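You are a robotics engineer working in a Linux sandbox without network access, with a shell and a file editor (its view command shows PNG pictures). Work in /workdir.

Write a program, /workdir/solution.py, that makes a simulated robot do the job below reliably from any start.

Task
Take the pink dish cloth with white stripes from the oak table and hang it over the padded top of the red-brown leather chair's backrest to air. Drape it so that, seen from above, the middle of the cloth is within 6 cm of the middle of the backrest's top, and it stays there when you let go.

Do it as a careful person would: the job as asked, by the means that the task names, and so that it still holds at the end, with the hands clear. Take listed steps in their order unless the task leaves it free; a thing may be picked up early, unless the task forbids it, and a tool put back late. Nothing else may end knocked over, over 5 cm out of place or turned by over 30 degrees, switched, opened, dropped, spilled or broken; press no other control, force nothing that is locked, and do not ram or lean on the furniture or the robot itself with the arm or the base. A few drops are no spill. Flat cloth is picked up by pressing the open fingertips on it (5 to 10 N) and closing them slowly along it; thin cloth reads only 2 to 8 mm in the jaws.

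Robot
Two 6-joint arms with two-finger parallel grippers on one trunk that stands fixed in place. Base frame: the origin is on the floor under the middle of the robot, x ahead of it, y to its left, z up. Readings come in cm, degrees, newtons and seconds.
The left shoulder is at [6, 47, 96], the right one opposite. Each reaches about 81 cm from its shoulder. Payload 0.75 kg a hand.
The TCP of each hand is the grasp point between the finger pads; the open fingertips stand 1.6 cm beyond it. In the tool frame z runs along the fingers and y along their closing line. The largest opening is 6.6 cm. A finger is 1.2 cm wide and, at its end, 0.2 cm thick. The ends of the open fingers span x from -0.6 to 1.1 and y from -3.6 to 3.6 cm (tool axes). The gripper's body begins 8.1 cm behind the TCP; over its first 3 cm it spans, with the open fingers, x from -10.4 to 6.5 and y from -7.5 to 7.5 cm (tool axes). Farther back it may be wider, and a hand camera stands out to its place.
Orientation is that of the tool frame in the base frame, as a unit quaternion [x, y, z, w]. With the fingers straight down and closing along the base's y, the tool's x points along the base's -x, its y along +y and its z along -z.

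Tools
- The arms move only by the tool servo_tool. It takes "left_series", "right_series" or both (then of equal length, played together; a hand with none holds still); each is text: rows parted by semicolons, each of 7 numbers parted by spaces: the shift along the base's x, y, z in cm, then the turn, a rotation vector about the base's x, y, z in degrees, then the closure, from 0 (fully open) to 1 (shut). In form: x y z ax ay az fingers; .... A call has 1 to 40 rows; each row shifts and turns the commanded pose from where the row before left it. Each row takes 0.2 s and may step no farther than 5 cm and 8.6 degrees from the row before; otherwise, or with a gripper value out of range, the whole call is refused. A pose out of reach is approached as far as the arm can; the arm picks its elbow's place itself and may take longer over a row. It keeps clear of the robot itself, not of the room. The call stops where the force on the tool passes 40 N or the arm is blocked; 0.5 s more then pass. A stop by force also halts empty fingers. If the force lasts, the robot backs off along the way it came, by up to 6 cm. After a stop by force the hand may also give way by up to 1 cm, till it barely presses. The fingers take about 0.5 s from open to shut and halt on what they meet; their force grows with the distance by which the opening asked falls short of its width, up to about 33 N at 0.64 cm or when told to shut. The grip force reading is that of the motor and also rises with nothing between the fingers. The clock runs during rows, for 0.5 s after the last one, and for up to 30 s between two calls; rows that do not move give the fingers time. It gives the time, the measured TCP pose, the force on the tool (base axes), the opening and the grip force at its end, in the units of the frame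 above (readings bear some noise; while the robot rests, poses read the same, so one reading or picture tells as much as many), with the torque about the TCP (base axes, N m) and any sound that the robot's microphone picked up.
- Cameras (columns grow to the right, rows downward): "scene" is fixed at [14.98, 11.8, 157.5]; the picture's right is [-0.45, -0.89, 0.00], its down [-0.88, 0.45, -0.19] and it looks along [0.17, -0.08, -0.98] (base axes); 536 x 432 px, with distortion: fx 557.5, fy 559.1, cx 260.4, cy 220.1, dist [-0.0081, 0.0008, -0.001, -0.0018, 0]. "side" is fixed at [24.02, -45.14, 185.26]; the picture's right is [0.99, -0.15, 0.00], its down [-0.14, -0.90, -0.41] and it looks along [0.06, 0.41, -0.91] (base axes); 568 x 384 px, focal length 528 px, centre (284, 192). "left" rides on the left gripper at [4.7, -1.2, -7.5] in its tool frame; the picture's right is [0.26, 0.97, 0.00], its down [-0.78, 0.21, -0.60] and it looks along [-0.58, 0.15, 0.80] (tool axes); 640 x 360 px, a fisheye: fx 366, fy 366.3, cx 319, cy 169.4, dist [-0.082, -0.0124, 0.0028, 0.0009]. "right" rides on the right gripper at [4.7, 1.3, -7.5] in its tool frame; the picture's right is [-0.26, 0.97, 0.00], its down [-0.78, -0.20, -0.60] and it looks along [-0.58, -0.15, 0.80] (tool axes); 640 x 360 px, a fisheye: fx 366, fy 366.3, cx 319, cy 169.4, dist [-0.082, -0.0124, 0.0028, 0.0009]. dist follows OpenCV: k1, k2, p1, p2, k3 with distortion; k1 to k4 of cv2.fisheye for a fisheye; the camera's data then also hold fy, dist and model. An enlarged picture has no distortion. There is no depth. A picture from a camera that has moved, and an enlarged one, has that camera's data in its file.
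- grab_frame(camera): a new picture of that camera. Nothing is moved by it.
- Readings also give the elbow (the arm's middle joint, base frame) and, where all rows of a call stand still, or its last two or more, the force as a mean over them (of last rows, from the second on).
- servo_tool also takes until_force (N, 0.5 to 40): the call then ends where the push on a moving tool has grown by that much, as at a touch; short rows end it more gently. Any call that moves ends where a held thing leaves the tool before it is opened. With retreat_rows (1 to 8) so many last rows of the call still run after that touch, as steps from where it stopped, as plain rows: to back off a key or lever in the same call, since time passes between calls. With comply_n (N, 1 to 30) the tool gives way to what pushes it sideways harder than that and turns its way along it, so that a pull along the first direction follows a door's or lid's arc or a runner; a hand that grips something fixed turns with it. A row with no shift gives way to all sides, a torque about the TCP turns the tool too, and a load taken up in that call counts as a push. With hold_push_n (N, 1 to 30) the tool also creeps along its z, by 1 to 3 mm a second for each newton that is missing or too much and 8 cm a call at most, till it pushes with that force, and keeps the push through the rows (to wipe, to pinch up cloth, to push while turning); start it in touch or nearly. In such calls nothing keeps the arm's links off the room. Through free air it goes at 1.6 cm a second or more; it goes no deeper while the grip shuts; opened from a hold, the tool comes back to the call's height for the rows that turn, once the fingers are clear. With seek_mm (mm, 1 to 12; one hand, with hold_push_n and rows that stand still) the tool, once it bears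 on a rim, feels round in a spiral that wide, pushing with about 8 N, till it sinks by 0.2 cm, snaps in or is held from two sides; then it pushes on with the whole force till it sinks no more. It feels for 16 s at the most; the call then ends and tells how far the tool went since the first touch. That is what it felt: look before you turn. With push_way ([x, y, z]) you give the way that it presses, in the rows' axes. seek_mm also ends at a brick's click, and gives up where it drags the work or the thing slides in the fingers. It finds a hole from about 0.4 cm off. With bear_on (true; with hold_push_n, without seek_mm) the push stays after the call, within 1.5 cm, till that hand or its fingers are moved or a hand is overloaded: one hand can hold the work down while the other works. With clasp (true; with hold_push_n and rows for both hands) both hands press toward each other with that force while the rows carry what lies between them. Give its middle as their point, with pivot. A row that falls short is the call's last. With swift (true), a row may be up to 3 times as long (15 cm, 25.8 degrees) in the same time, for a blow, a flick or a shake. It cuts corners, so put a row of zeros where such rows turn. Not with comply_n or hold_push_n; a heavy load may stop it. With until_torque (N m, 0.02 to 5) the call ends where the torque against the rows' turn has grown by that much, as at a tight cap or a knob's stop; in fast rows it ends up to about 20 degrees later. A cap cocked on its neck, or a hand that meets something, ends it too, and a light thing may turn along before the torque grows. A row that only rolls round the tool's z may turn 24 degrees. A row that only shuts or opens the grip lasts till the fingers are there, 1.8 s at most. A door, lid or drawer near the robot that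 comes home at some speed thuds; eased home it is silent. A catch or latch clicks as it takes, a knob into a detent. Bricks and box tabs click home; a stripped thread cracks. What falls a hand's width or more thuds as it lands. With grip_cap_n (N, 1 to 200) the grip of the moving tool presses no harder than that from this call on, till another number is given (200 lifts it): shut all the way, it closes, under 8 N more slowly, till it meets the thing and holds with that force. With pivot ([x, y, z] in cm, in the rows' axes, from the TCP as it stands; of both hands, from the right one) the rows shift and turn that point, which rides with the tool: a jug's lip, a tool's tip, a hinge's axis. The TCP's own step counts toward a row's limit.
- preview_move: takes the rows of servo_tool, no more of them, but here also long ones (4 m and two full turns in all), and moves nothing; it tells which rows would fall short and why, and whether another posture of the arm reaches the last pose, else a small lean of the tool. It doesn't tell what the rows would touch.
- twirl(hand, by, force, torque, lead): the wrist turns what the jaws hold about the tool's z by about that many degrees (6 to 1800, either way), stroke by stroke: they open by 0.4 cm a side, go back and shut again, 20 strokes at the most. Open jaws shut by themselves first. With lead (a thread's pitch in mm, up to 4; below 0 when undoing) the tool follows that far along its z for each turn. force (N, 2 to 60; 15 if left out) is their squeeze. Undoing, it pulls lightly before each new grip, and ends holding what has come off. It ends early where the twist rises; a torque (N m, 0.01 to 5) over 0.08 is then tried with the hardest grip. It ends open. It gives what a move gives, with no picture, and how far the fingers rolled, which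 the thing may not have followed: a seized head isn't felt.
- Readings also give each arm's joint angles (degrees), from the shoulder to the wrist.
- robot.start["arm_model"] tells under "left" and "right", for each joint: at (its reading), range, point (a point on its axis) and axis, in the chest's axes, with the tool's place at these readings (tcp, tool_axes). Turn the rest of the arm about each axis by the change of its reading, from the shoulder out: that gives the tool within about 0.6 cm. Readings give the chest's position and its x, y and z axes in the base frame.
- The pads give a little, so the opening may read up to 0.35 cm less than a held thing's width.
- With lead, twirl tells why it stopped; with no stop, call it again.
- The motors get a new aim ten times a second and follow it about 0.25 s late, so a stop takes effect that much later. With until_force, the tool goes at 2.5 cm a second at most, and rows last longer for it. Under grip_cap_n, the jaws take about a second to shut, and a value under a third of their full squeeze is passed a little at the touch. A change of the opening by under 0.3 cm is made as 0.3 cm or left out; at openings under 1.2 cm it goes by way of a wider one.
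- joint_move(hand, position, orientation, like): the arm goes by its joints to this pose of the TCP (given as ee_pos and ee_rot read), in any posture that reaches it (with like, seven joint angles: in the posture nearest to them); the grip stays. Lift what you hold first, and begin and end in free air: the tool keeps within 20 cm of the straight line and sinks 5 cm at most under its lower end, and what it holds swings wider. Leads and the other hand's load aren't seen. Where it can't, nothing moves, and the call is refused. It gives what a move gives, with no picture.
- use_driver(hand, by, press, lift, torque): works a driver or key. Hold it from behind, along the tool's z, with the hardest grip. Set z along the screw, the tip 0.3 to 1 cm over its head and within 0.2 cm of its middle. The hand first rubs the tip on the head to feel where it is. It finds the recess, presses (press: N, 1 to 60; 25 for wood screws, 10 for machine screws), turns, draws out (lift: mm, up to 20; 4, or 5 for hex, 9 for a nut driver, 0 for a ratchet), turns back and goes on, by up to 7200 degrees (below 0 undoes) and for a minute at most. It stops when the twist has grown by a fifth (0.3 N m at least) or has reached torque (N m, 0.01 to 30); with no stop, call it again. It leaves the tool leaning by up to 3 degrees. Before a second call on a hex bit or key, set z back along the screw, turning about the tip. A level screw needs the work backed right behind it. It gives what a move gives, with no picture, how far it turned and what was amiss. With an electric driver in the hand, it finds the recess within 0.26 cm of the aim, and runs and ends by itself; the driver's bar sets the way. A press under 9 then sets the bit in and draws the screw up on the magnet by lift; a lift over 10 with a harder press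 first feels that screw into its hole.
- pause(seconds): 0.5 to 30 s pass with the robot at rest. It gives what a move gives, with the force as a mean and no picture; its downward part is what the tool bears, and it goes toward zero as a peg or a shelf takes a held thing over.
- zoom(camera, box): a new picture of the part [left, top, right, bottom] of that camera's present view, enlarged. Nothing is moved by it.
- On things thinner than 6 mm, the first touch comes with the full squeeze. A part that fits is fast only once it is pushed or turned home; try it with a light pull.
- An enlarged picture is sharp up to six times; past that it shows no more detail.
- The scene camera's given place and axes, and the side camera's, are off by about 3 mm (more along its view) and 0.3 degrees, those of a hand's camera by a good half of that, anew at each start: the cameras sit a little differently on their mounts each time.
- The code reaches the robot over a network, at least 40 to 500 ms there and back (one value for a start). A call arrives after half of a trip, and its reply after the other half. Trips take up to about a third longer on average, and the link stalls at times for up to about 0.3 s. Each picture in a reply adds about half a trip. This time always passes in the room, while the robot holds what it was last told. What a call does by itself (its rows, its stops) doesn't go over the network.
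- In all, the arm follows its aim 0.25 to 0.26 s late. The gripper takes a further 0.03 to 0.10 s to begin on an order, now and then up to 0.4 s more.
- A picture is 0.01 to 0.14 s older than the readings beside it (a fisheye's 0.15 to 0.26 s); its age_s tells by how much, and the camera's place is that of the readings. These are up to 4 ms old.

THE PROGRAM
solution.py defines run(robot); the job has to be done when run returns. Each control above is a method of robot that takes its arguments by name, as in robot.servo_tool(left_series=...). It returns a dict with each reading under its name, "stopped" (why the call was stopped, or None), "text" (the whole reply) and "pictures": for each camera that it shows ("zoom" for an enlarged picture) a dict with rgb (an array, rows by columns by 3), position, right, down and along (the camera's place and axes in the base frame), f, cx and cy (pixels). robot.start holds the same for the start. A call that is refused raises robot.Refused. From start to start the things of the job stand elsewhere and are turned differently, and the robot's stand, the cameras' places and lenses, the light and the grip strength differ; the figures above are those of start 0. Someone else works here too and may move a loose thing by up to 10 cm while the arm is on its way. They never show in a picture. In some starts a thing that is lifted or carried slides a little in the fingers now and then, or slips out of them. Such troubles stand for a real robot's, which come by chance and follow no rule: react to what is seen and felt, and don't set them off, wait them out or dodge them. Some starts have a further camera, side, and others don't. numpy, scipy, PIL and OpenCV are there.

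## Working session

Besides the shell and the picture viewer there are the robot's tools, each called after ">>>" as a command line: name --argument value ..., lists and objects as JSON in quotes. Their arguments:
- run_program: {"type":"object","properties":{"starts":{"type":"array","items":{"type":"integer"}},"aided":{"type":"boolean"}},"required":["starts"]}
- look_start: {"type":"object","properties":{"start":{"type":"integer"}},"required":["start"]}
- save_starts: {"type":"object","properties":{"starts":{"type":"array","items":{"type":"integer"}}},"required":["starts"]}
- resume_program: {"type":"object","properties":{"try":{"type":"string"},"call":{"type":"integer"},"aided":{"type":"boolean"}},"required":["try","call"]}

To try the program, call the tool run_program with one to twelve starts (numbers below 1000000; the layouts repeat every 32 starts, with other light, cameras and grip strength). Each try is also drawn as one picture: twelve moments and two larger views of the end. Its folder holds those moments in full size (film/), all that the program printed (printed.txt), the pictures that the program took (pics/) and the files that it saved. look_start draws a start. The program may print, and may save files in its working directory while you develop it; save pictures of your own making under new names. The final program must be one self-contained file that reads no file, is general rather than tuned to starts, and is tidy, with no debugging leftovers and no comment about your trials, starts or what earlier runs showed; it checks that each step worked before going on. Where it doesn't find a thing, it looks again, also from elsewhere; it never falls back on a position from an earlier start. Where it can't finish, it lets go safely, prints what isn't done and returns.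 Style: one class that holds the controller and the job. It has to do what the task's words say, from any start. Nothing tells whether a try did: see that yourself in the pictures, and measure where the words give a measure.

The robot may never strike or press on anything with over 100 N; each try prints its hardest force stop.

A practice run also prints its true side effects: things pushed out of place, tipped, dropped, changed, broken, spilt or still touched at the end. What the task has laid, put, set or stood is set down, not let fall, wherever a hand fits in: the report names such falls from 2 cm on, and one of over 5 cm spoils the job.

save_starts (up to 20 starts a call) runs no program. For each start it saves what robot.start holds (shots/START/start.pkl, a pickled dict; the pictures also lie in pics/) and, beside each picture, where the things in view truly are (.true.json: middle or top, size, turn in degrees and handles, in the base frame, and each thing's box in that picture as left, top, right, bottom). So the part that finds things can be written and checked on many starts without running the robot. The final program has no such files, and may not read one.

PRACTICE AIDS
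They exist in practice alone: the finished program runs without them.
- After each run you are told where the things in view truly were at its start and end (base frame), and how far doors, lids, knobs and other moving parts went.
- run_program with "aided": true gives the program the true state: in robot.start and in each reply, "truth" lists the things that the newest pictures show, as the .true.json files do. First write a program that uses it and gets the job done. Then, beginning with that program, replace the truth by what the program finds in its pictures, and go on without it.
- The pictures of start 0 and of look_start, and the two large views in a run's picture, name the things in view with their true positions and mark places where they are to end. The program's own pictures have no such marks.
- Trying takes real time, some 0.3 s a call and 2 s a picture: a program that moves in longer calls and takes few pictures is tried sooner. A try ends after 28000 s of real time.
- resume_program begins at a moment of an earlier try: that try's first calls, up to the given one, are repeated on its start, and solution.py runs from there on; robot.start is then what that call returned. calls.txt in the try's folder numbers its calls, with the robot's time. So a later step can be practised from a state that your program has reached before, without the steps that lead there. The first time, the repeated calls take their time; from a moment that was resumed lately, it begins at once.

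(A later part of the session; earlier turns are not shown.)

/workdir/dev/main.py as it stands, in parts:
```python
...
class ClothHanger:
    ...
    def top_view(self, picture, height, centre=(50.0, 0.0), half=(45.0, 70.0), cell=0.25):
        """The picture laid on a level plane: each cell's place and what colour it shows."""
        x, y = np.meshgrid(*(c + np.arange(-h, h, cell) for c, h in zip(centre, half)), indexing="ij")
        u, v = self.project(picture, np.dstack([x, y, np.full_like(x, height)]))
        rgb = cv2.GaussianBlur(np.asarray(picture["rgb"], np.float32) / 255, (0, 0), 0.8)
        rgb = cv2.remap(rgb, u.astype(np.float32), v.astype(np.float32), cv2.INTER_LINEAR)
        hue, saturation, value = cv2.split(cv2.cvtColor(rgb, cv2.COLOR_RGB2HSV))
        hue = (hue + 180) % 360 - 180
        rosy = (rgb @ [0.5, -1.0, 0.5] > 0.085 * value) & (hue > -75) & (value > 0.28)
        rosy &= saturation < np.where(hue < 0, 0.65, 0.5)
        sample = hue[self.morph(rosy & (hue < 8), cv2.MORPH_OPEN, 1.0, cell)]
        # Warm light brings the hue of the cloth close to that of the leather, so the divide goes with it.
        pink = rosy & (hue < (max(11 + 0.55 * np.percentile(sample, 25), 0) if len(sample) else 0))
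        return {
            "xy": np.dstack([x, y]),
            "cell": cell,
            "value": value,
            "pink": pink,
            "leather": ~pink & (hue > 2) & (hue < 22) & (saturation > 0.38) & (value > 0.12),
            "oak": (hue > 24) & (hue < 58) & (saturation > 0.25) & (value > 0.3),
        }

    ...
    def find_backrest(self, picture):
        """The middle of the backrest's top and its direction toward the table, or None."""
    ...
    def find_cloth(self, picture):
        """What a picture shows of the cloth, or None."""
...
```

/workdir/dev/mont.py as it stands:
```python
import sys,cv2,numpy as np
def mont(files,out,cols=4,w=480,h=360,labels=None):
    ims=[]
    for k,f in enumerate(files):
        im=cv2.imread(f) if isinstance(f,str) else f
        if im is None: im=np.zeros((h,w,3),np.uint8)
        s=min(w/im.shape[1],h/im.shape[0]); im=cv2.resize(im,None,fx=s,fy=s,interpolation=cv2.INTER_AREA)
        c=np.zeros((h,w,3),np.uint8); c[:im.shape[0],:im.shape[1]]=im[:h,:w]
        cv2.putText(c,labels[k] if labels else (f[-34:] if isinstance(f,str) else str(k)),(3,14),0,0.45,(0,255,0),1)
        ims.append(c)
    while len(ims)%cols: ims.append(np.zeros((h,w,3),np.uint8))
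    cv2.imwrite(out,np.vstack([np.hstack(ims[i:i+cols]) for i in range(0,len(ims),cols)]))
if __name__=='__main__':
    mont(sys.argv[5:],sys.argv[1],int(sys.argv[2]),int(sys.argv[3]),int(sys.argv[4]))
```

```bash
cd /workdir && ls runs/042_start332/pics | grep png | head -20; sed -n 1,34p runs/042_start332/log.txt | cut -c1-200
```

```text
000_left.png
000_right.png
000_scene.png
000_side.png
002_scene.png
004_left.png
008_left.png
018_left.png
030_right.png
036_right.png
044_right.png
051_right.png
056_scene.png
058_left.png
070_right.png
075_left.png
086_left.png
092_scene.png
107_scene.png
109_scene.png
>> survey []
     t3 n12 l aim[ 28.  42. 100.] tip[ 28.3  41.9 100.4] [-30.0, -0.0, -1.0] r-1.1 z100.41 F[12. -4.  2.] g6.59/0N r aim[ 28. -42. 100.] tip[ 28.4 -41.7 100.3] [30.0, -0.0, 1.0] r0.9 z100.31 F[10.  3.
     pic scene
   find_backrest = [[26.0, -5.5], [1.0, 0.0]]
   find_table_edge = [0.0, 35.5]
   find_cloth = {'middle': [55.62, 21.88], 'flat': False, 'inward': [1.0, 0.0]}
     t5 n5 l aim[ 33.3  33.2 108. ] tip[ 33.1  33.4 108.5] [-41.0, -0.0, -1.0] r-1.4 z108.52 F[-12.   6. -10.] g6.59/0N  
     pic left
     t7 n6 l aim[ 28.  42. 100.] tip[ 28.1  41.9 100.6] [-30.0, 1.0, -2.0] r-1.5 z100.58 F[12. -4.  6.] g6.59/0N  
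   find_cloth = {'middle': [57.22, 20.52], 'flat': True, 'inward': [1.0, -0.1]}
   survey = {'middle': [57.22, 20.52], 'flat': True, 'inward': [1.0, -0.1]}
>> take_in_both_hands [{'middle': [57.22, 20.52], 'flat': True, 'inward': [1.0, -0.1]}]
   plan_grip = [[46.0, 9.25, 76.0], [-96.0, 0.0, 0.0]]
     t11 n16 l aim[46.7 16.2 82. ] tip[46.7 16.2 82.7] [-95.0, -1.0, -1.0] r-1.3 z82.66 F[ 4. -2.  6.] g6.59/0N  
     pic left
   plan_grip = [[46.85, 9.65, 76.0], [-96.0, 0.0, 0.0]]
   plan_grip = [[46.85, 9.95, 76.0], [72.0, -43.0, 0.0]]
   plan_grip = [[46.85, 9.65, 76.0], [-96.0, 0.0, 0.0]]
>> draw_closer ['left', [[46.85, 9.65, 76.0], [-96.0, 0.0, 0.0]], True]
     t14 n10 l aim[47.9  9.7 76.8] tip[47.8  9.8 77.5] [-96.0, -0.0, -1.0] r-1.3 z77.50 F[ 5. -3.  6.] g6.59/0N  
     t15 n4 l aim[47.9  9.7 74.7] tip[47.8  9.8 76.2] [-96.0, -0.0, -1.0] r-1.3 z76.21 F[ 4. -3.  6.] g6.59/0N PUSH 
     t17 n4 l aim[47.9  9.7 74.5] tip[48.   9.7 76. ] [-95.0, -1.0, -1.0] r-0.7 z76.03 F[ 8. -7. 13.] g6.54/0N PUSH 
     t18 n4 l aim[47.9  9.7 74.5] tip[48.   9.7 76. ] [-95.0, -1.0, -1.0] r-0.6 z76.03 F[ 5. -4. 12.] g6.54/0N PUSH 
     t19 n4 l aim[46.4  8.9 74.5] tip[47.5  9.4 76. ] [-95.0, -1.0, 0.0] r0.1 z75.99 F[ 21. -15.  12.] g6.59/0N PUSH 
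     t21 n5 l aim[46.4  8.9 81.5] tip[45.7  9.7 79.3] [-96.0, 2.0, -4.0] r-3.6 z79.27 F[-2.  2. -9.] g6.59/0N  
     t22 n3 l aim[46.4 16.7 82. ] tip[45.8 16.9 80.8] [-96.0, 1.0, -3.0] r-3.4 z80.76 F[ 19. -15.  -5.] g6.59/0N  
     pic left
   plan_grip = [[44.95, 9.97, 76.0], [-96.0, 0.0, 0.0]]
   plan_grip = [[44.8, 9.82, 76.0], [75.0, -40.0, 0.0]]
     t26 n15 l aim[ 28.  42. 100.] tip[ 28.4  41.7 100.7] [-31.0, 0.0, -1.0] r-1.4 z100.72 F[12. -4.  3.] g6.59/0N  
>> pinch_corner ['right', (7724, 2), {'outward': [-1.09, -0.9], 'closing': [1.0, -0.1], 'flat': True}]
   plan_grip = [[44.8, 9.82, 76.0], [75.0, -40.0, 0.0]]
     t30 n17 r aim[42.1  5.9 94. ] tip[41.9  5.5 93.8] [74.0, -40.0, 1.0] r0.8 z93.85 F[-13. -15.  -1.] g6.59/0N  
     t34 n16 r aim[44.8  9.8 76.8] tip[44.5  9.5 76.9] [75.0, -40.0, 1.0] r0.9 z76.88 F[-7. -7.  5.] g6.59/0N  
```

```bash
cd /workdir && P=runs/042_start332/pics; python3 dev/mont.py dev/m.png 2 640 360 $P/030_right.png $P/036_right.png $P/044_right.png $P/051_right.png $P/070_right.png $P/018_left.png; grep -n "squeeze" dev/main.py solution.py
```

```text
dev/main.py:199:    def squeeze(self, hand):
dev/main.py:467:            self.squeeze(hand)
solution.py:199:    def squeeze(self, hand):
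solution.py:467:            self.squeeze(hand)
```

View /workdir/dev/m.png

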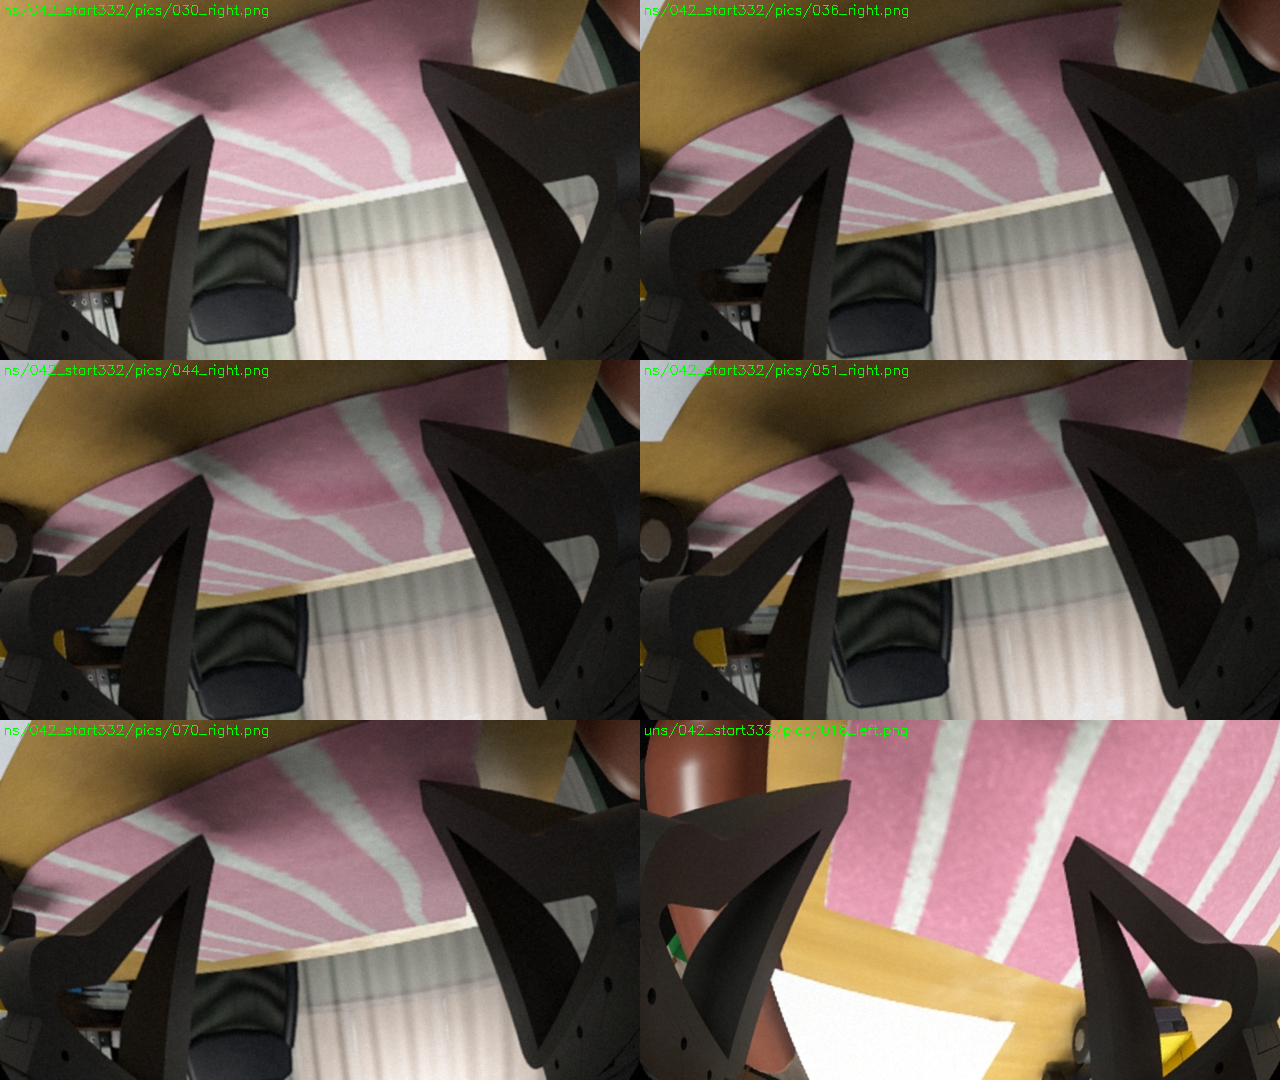

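```bash
cd /workdir && cat > dev/t12.py <<'E'
import sys, json, numpy as np, cv2
from PIL import Image
def masks(rgb, vmin):
    rgb = cv2.GaussianBlur(np.asarray(rgb, np.float32) / 255, (0, 0), 0.8)
    hue, saturation, value = cv2.split(cv2.cvtColor(rgb, cv2.COLOR_RGB2HSV))
    hue = (hue + 180) % 360 - 180
    rosy = (rgb @ [0.5, -1.0, 0.5] > 0.085 * value) & (hue > -75) & (value > vmin)
    rosy &= saturation < np.where(hue < 0, 0.65, 0.5)
    return rosy & (hue < 0), hue, saturation, value
out=[]
for f in sys.argv[1:]:
    im=np.array(Image.open(f).convert('RGB'))
    a,h,s,v=masks(im,0.28); b=masks(im,0.17)[0]
    o=im.copy(); o[b&~a]=(0,255,0); o[a]=o[a]//2+np.array([0,0,127],np.uint8)
    out.append(o)
    print(f, [ (round(float(h[y,x])),round(float(s[y,x]),2),round(float(v[y,x]),2)) for x,y in ((450,20),(430,30),(120,260),(560,150))])
while len(out)%2: out.append(out[0]*0)
Image.fromarray(np.vstack([np.hstack(out[i:i+2]) for i in range(0,len(out),2)])).save('dev/m.png')
E
P=runs/042_start332/pics; python3 dev/t12.py $P/030_right.png $P/036_right.png $P/044_right.png $P/051_right.png
```

```text
runs/042_start332/pics/030_right.png [(-11, 0.32, 0.4), (-14, 0.31, 0.39), (85, 0.07, 0.52), (30, 0.19, 0.13)]
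runs/042_start332/pics/036_right.png [(-12, 0.34, 0.28), (-11, 0.33, 0.28), (159, 0.05, 0.33), (18, 0.21, 0.09)]
runs/042_start332/pics/044_right.png [(-14, 0.32, 0.28), (-13, 0.32, 0.27), (71, 0.06, 0.36), (28, 0.23, 0.08)]
runs/042_start332/pics/051_right.png [(-16, 0.32, 0.26), (-17, 0.33, 0.28), (86, 0.08, 0.34), (40, 0.22, 0.08)]
```

View /workdir/dev/m.png

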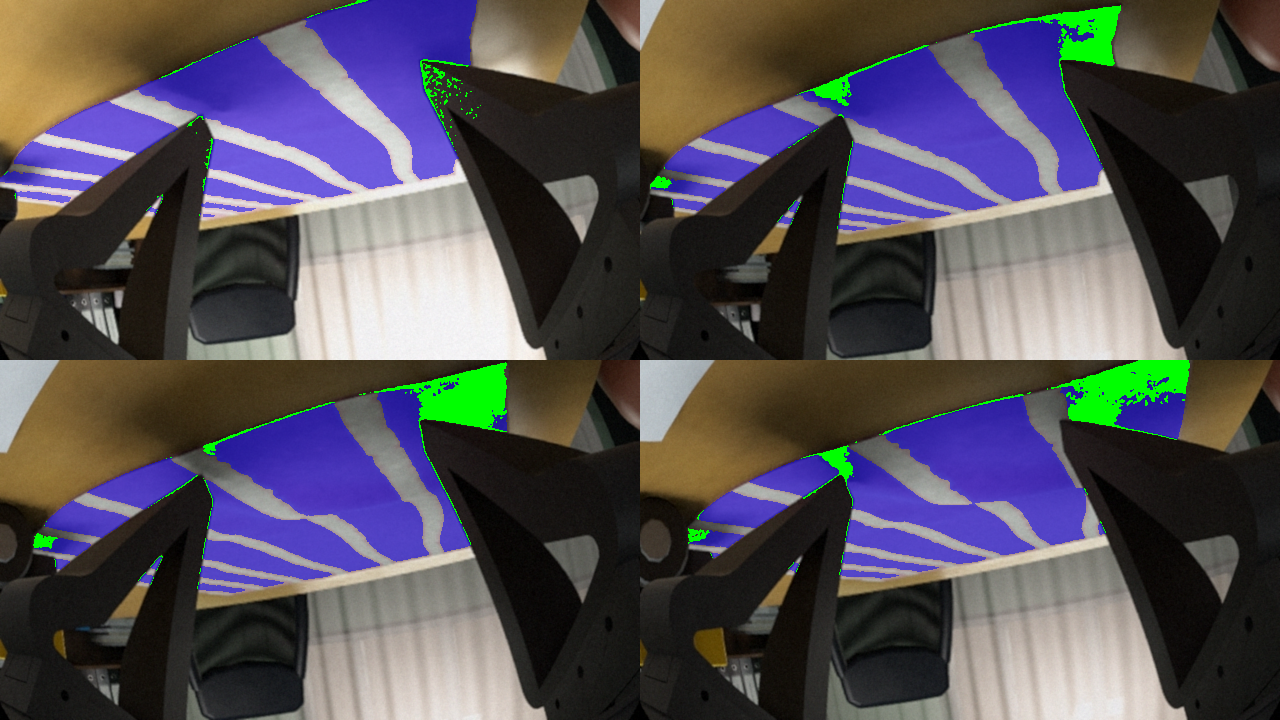

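```bash
cd /workdir && cat > dev/t13.py <<'E'
import sys, glob, json, numpy as np, cv2
from PIL import Image
def masks(rgb):
    rgb = cv2.GaussianBlur(np.asarray(rgb, np.float32) / 255, (0, 0), 0.8)
    hue, saturation, value = cv2.split(cv2.cvtColor(rgb, cv2.COLOR_RGB2HSV))
    hue = (hue + 180) % 360 - 180
    res=[]
    for rosy in ((rgb @ [0.5, -1.0, 0.5] > 0.085 * value) & (hue > -75) & (value > 0.28),
                 (rgb @ [0.5, -1.0, 0.5] > 0.085 * np.maximum(value, 0.33)) & (hue > -75) & (value > 0.18)):
        rosy &= saturation < np.where(hue < 0, 0.65, 0.5)
        sample = hue[cv2.morphologyEx((rosy & (hue < 8)).astype(np.uint8), cv2.MORPH_OPEN, np.ones((5,5),np.uint8))>0]
        res.append(rosy & (hue < (max(11 + 0.55 * np.percentile(sample, 25), 0) if len(sample) else 0)))
    return res
for kind, pats in (('hand', ['runs/0[34]*/pics/*_left.png','runs/0[34]*/pics/*_right.png']), ('scene', ['runs/0[34]*/pics/*_scene.png','shots/*/pics/*_scene.png','shots/*/pics/*_side.png'])):
    rows=[]
    for f in sum((glob.glob(p) for p in pats),[]):
        im=np.array(Image.open(f).convert('RGB'))
        a,b=masks(im)
        d=cv2.morphologyEx((a^b).astype(np.uint8),cv2.MORPH_OPEN,np.ones((4,4),np.uint8))
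        rows.append((int(d.sum()),f))
    rows.sort(reverse=True)
    print(kind,len(rows),[r[0] for r in rows[:30]])
    out=[]
    for n,f in rows[:12]:
        im=np.array(Image.open(f).convert('RGB')); a,b=masks(im)
        im[b&~a]=(0,255,0); im[a&~b]=(0,0,255)
        im=cv2.resize(im,(400,260)); cv2.putText(im,f[-34:],(3,14),0,.45,(255,255,0)); out.append(im)
    Image.fromarray(np.vstack([np.hstack(out[i:i+4]) for i in range(0,12,4)])).save(f'dev/m_{kind}.png')
E
python3 dev/t13.py
```

```text
hand 490 [4890, 4285, 3433, 3366, 3201, 3197, 3193, 3015, 3014, 2839, 2507, 2484, 2368, 2266, 2085, 2042, 1896, 1771, 1574, 1484, 1452, 1422, 1374, 1272, 1241, 1001, 977, 967, 963, 954]
scene 368 [2812, 2754, 2754, 2632, 2601, 390, 382, 364, 290, 157, 155, 155, 153, 152, 116, 46, 37, 24, 16, 0, 0, 0, 0, 0, 0, 0, 0, 0, 0, 0]
```

View /workdir/dev/m_hand.png

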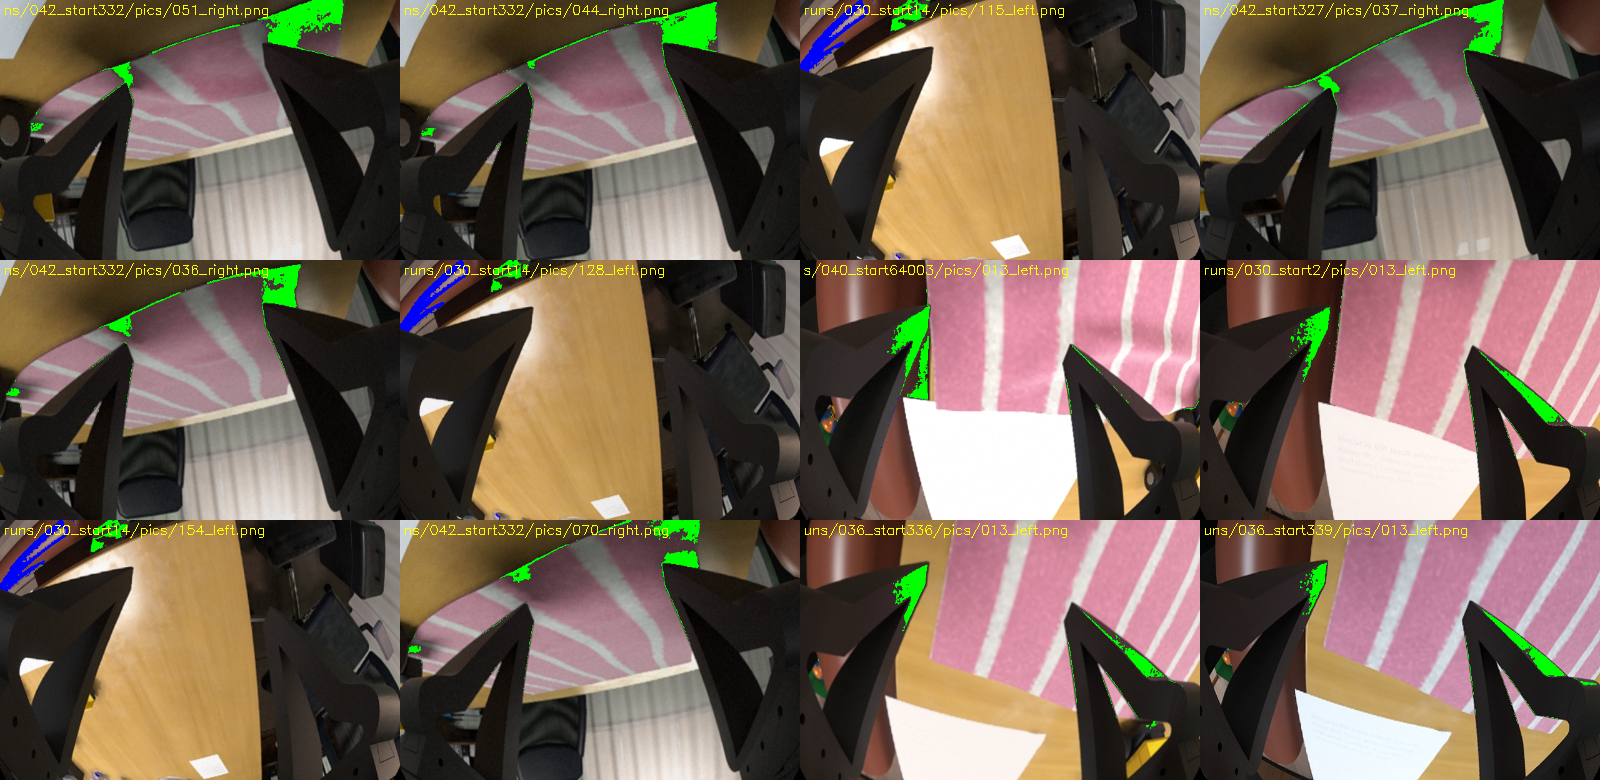

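View /workdir/dev/m_scene.png

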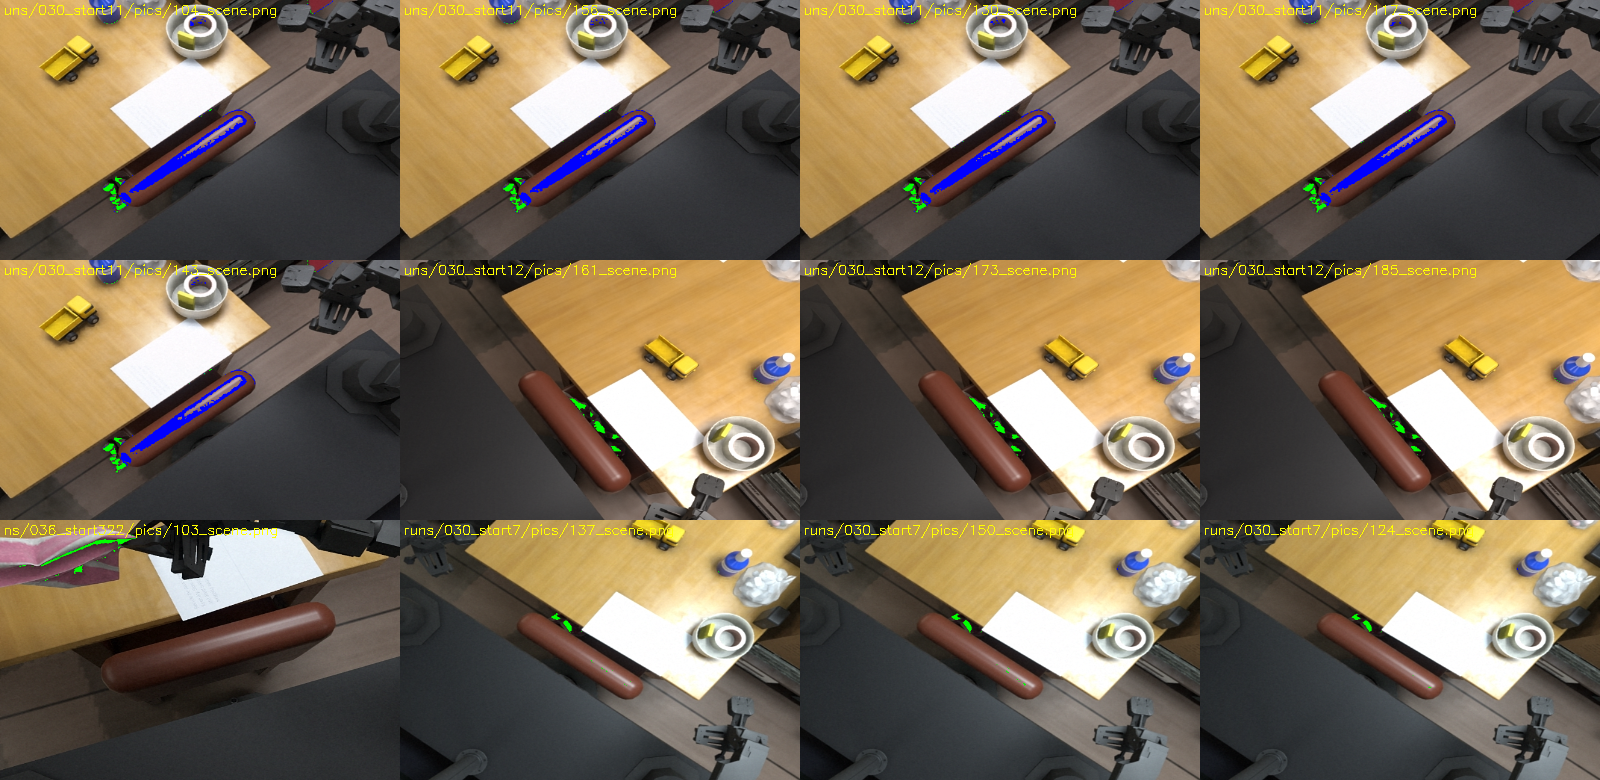

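```bash
cd /workdir && sed -i 's/(rgb @ \[0.5, -1.0, 0.5\] > 0.085 \* np.maximum(value, 0.33)) & (hue > -75) & (value > 0.18)/(rgb @ [0.5, -1.0, 0.5] > np.where(value > 0.28, 0.085 * value, 0.046)) \& (hue > -75)/' dev/t13.py && grep -n "0.046" dev/t13.py && python3 dev/t13.py; cat > dev/t14.py <<'E'
import glob, numpy as np, cv2
from PIL import Image
rows=[]
for f in glob.glob('runs/0[34]*/pics/*.png')+glob.glob('shots/*/pics/*_s*.png'):
    rgb = cv2.GaussianBlur(np.asarray(Image.open(f).convert('RGB'), np.float32) / 255, (0, 0), 0.8)
    hue, saturation, value = cv2.split(cv2.cvtColor(rgb, cv2.COLOR_RGB2HSV))
    hue = (hue + 180) % 360 - 180
    m=rgb @ [0.5, -1.0, 0.5]
    rosy = (m > np.where(value > 0.28, 0.085 * value, 0.046)) & (hue > -75) & (saturation < np.where(hue < 0, 0.65, 0.5))
    s=hue[cv2.morphologyEx((rosy & (hue < 8)).astype(np.uint8), cv2.MORPH_OPEN, np.ones((5,5),np.uint8))>0]
    if len(s): rows.append((round(float(np.percentile(s,25)),1),len(s),f))
rows.sort(reverse=True)
for r in rows[:45]: print(r)
E
python3 dev/t14.py
```

```text
9:                 (rgb @ [0.5, -1.0, 0.5] > np.where(value > 0.28, 0.085 * value, 0.046)) & (hue > -75)):
hand 490 [3478, 3239, 3121, 3100, 3074, 2414, 2353, 2305, 2265, 2129, 1783, 997, 936, 924, 911, 879, 859, 839, 816, 807, 773, 772, 768, 765, 759, 744, 727, 702, 687, 633]
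scene 368 [330, 326, 325, 268, 138, 116, 98, 97, 90, 72, 32, 24, 20, 16, 16, 16, 0, 0, 0, 0, 0, 0, 0, 0, 0, 0, 0, 0, 0, 0]
(5.4, 35, 'runs/030_start11/pics/120_left.png')
(5.3, 536, 'runs/030_start14/pics/099_scene.png')
(5.3, 459, 'runs/030_start14/pics/151_scene.png')
(5.2, 513, 'runs/030_start14/pics/112_scene.png')
(5.2, 504, 'runs/030_start14/pics/138_scene.png')
(5.0, 526, 'runs/030_start14/pics/125_scene.png')
(2.7, 1070, 'runs/030_start11/pics/117_scene.png')
(2.5, 1035, 'runs/030_start11/pics/104_scene.png')
(2.4, 1097, 'runs/030_start11/pics/143_scene.png')
(2.4, 1075, 'runs/030_start11/pics/156_scene.png')
(2.4, 1033, 'runs/030_start11/pics/130_scene.png')
(-0.3, 15, 'runs/030_start11/pics/136_left.png')
(-0.5, 15, 'runs/030_start11/pics/149_left.png')
(-1.0, 169, 'shots/64003/pics/000_side.png')
(-1.0, 169, 'runs/040_start64003/pics/000_side.png')
(-1.3, 78, 'runs/042_start64010/pics/000_right.png')
(-1.3, 78, 'runs/040_start64010/pics/000_right.png')
(-1.4, 100, 'runs/040_start64002/pics/000_right.png')
(-1.6, 37203, 'runs/042_start64010/pics/028_right.png')
(-1.6, 1157, 'shots/320/pics/000_side.png')
(-1.6, 1157, 'runs/042_start320/pics/000_side.png')
(-2.0, 37675, 'runs/040_start64010/pics/028_right.png')
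(-2.1, 41960, 'runs/040_start64010/pics/047_right.png')
(-2.2, 422, 'runs/030_start12/pics/179_left.png')
(-2.4, 52, 'runs/030_start18/pics/137_scene.png')
(-2.5, 57, 'runs/030_start18/pics/124_scene.png')
(-2.6, 69, 'runs/030_start18/pics/111_scene.png')
(-2.6, 52, 'runs/030_start18/pics/098_scene.png')
(-2.7, 62, 'runs/030_start18/pics/150_scene.png')
(-3.0, 542, 'runs/030_start14/pics/126_side.png')
(-3.0, 498, 'runs/030_start14/pics/100_side.png')
(-3.0, 408, 'runs/030_start12/pics/191_left.png')
(-3.1, 630, 'runs/030_start12/pics/167_left.png')
(-3.3, 495, 'runs/030_start14/pics/113_side.png')
(-3.4, 754, 'runs/030_start7/pics/112_side.png')
(-3.5, 522, 'runs/030_start14/pics/139_side.png')
(-3.5, 466, 'runs/030_start14/pics/152_side.png')
(-3.6, 14687, 'shots/16/pics/000_side.png')
(-3.6, 903, 'runs/040_start323/pics/000_right.png')
(-3.6, 734, 'runs/030_start7/pics/099_side.png')
(-3.6, 718, 'runs/030_start7/pics/138_side.png')
(-3.7, 764, 'runs/030_start7/pics/151_side.png')
(-3.7, 746, 'runs/030_start7/pics/125_side.png')
(-4.0, 125, 'runs/030_start18/pics/121_right.png')
(-4.0, 123, 'runs/030_start18/pics/133_right.png')
```

View /workdir/dev/m_hand.png

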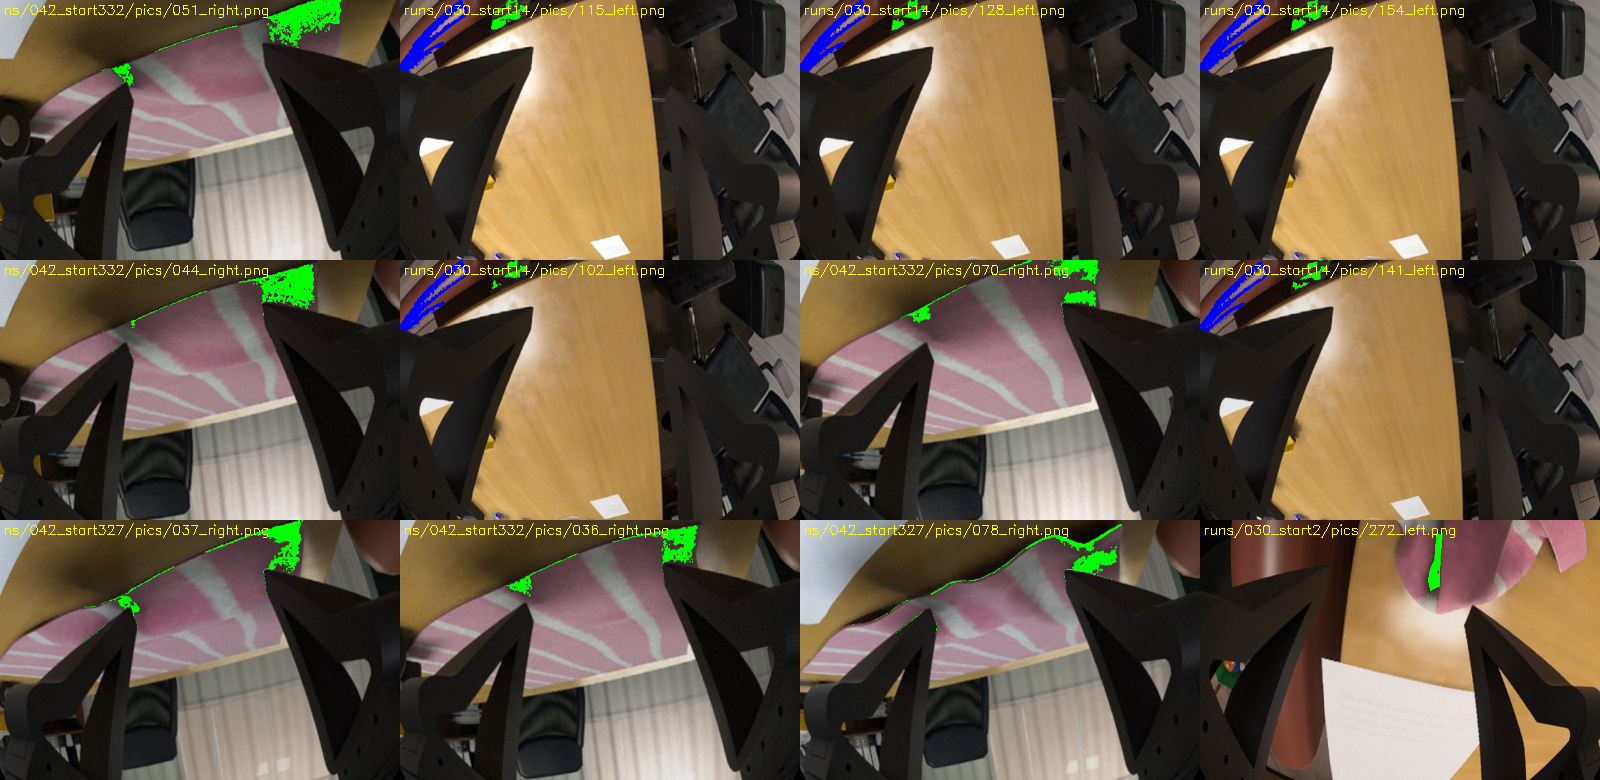

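```bash
cd /workdir && python3 - <<'E'
s=open('dev/main.py').read()
a='''        rosy = (rgb @ [0.5, -1.0, 0.5] > 0.085 * value) & (hue > -75) & (value > 0.28)
'''
b='''        # Dark places need more colour to count: the black fingers take on a little from the cloth.
        rosy = (rgb @ [0.5, -1.0, 0.5] > np.where(value > 0.28, 0.085 * value, 0.044)) & (hue > -75)
'''
assert a in s; s=s.replace(a,b)
a='''        # Warm light brings the hue of the cloth close to that of the leather, so the divide goes with it.
        pink = rosy & (hue < (max(11 + 0.55 * np.percentile(sample, 25), 0) if len(sample) else 0))
'''
b='''        # Warm light brings the hue of the cloth close to that of the leather, so the divide goes with it.
        tint = np.percentile(sample, 25) if len(sample) else 0
        pink = rosy & (hue < (max(11 + 0.55 * tint, 0) if tint < 0 else 0))
'''
assert a in s; s=s.replace(a,b)
open('dev/main.py','w').write(s)
E
cat > dev/t15.py <<'E'
import glob, json, pickle, importlib.util, numpy as np
from PIL import Image
def load(p):
    sp=importlib.util.spec_from_file_location('m',p); m=importlib.util.module_from_spec(sp); sp.loader.exec_module(m)
    return m.ClothHanger.__new__(m.ClothHanger)
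A,B=load('dev/main_v6.py'),load('dev/main.py')
n=0
for f in sorted(glob.glob('shots/*/start.pkl')):
    st=pickle.load(open(f,'rb'))
    for cam in ('scene','side'):
        if cam not in st['pictures']: continue
        p=st['pictures'][cam]; p={k:(np.array(v) if isinstance(v,list) else v) for k,v in p.items()}
        r=[]
        for H in (A,B):
            c=H.find_cloth(p)
            try: b=H.find_backrest(p)
            except Exception as e: b=None; print('EXC',f,cam,repr(e))
            r.append(np.r_[c['middle'] if c else [0,0], c['flat'] if c else 0, b[0] if b else [0,0]])
        n+=1
        if abs(r[0]-r[1]).max()>0.4: print(f,cam,np.round(r,1))
print(n)
E
python3 dev/t15.py; cat dev/main.py dev/dbg.py > solution.py
```

```text
120
```

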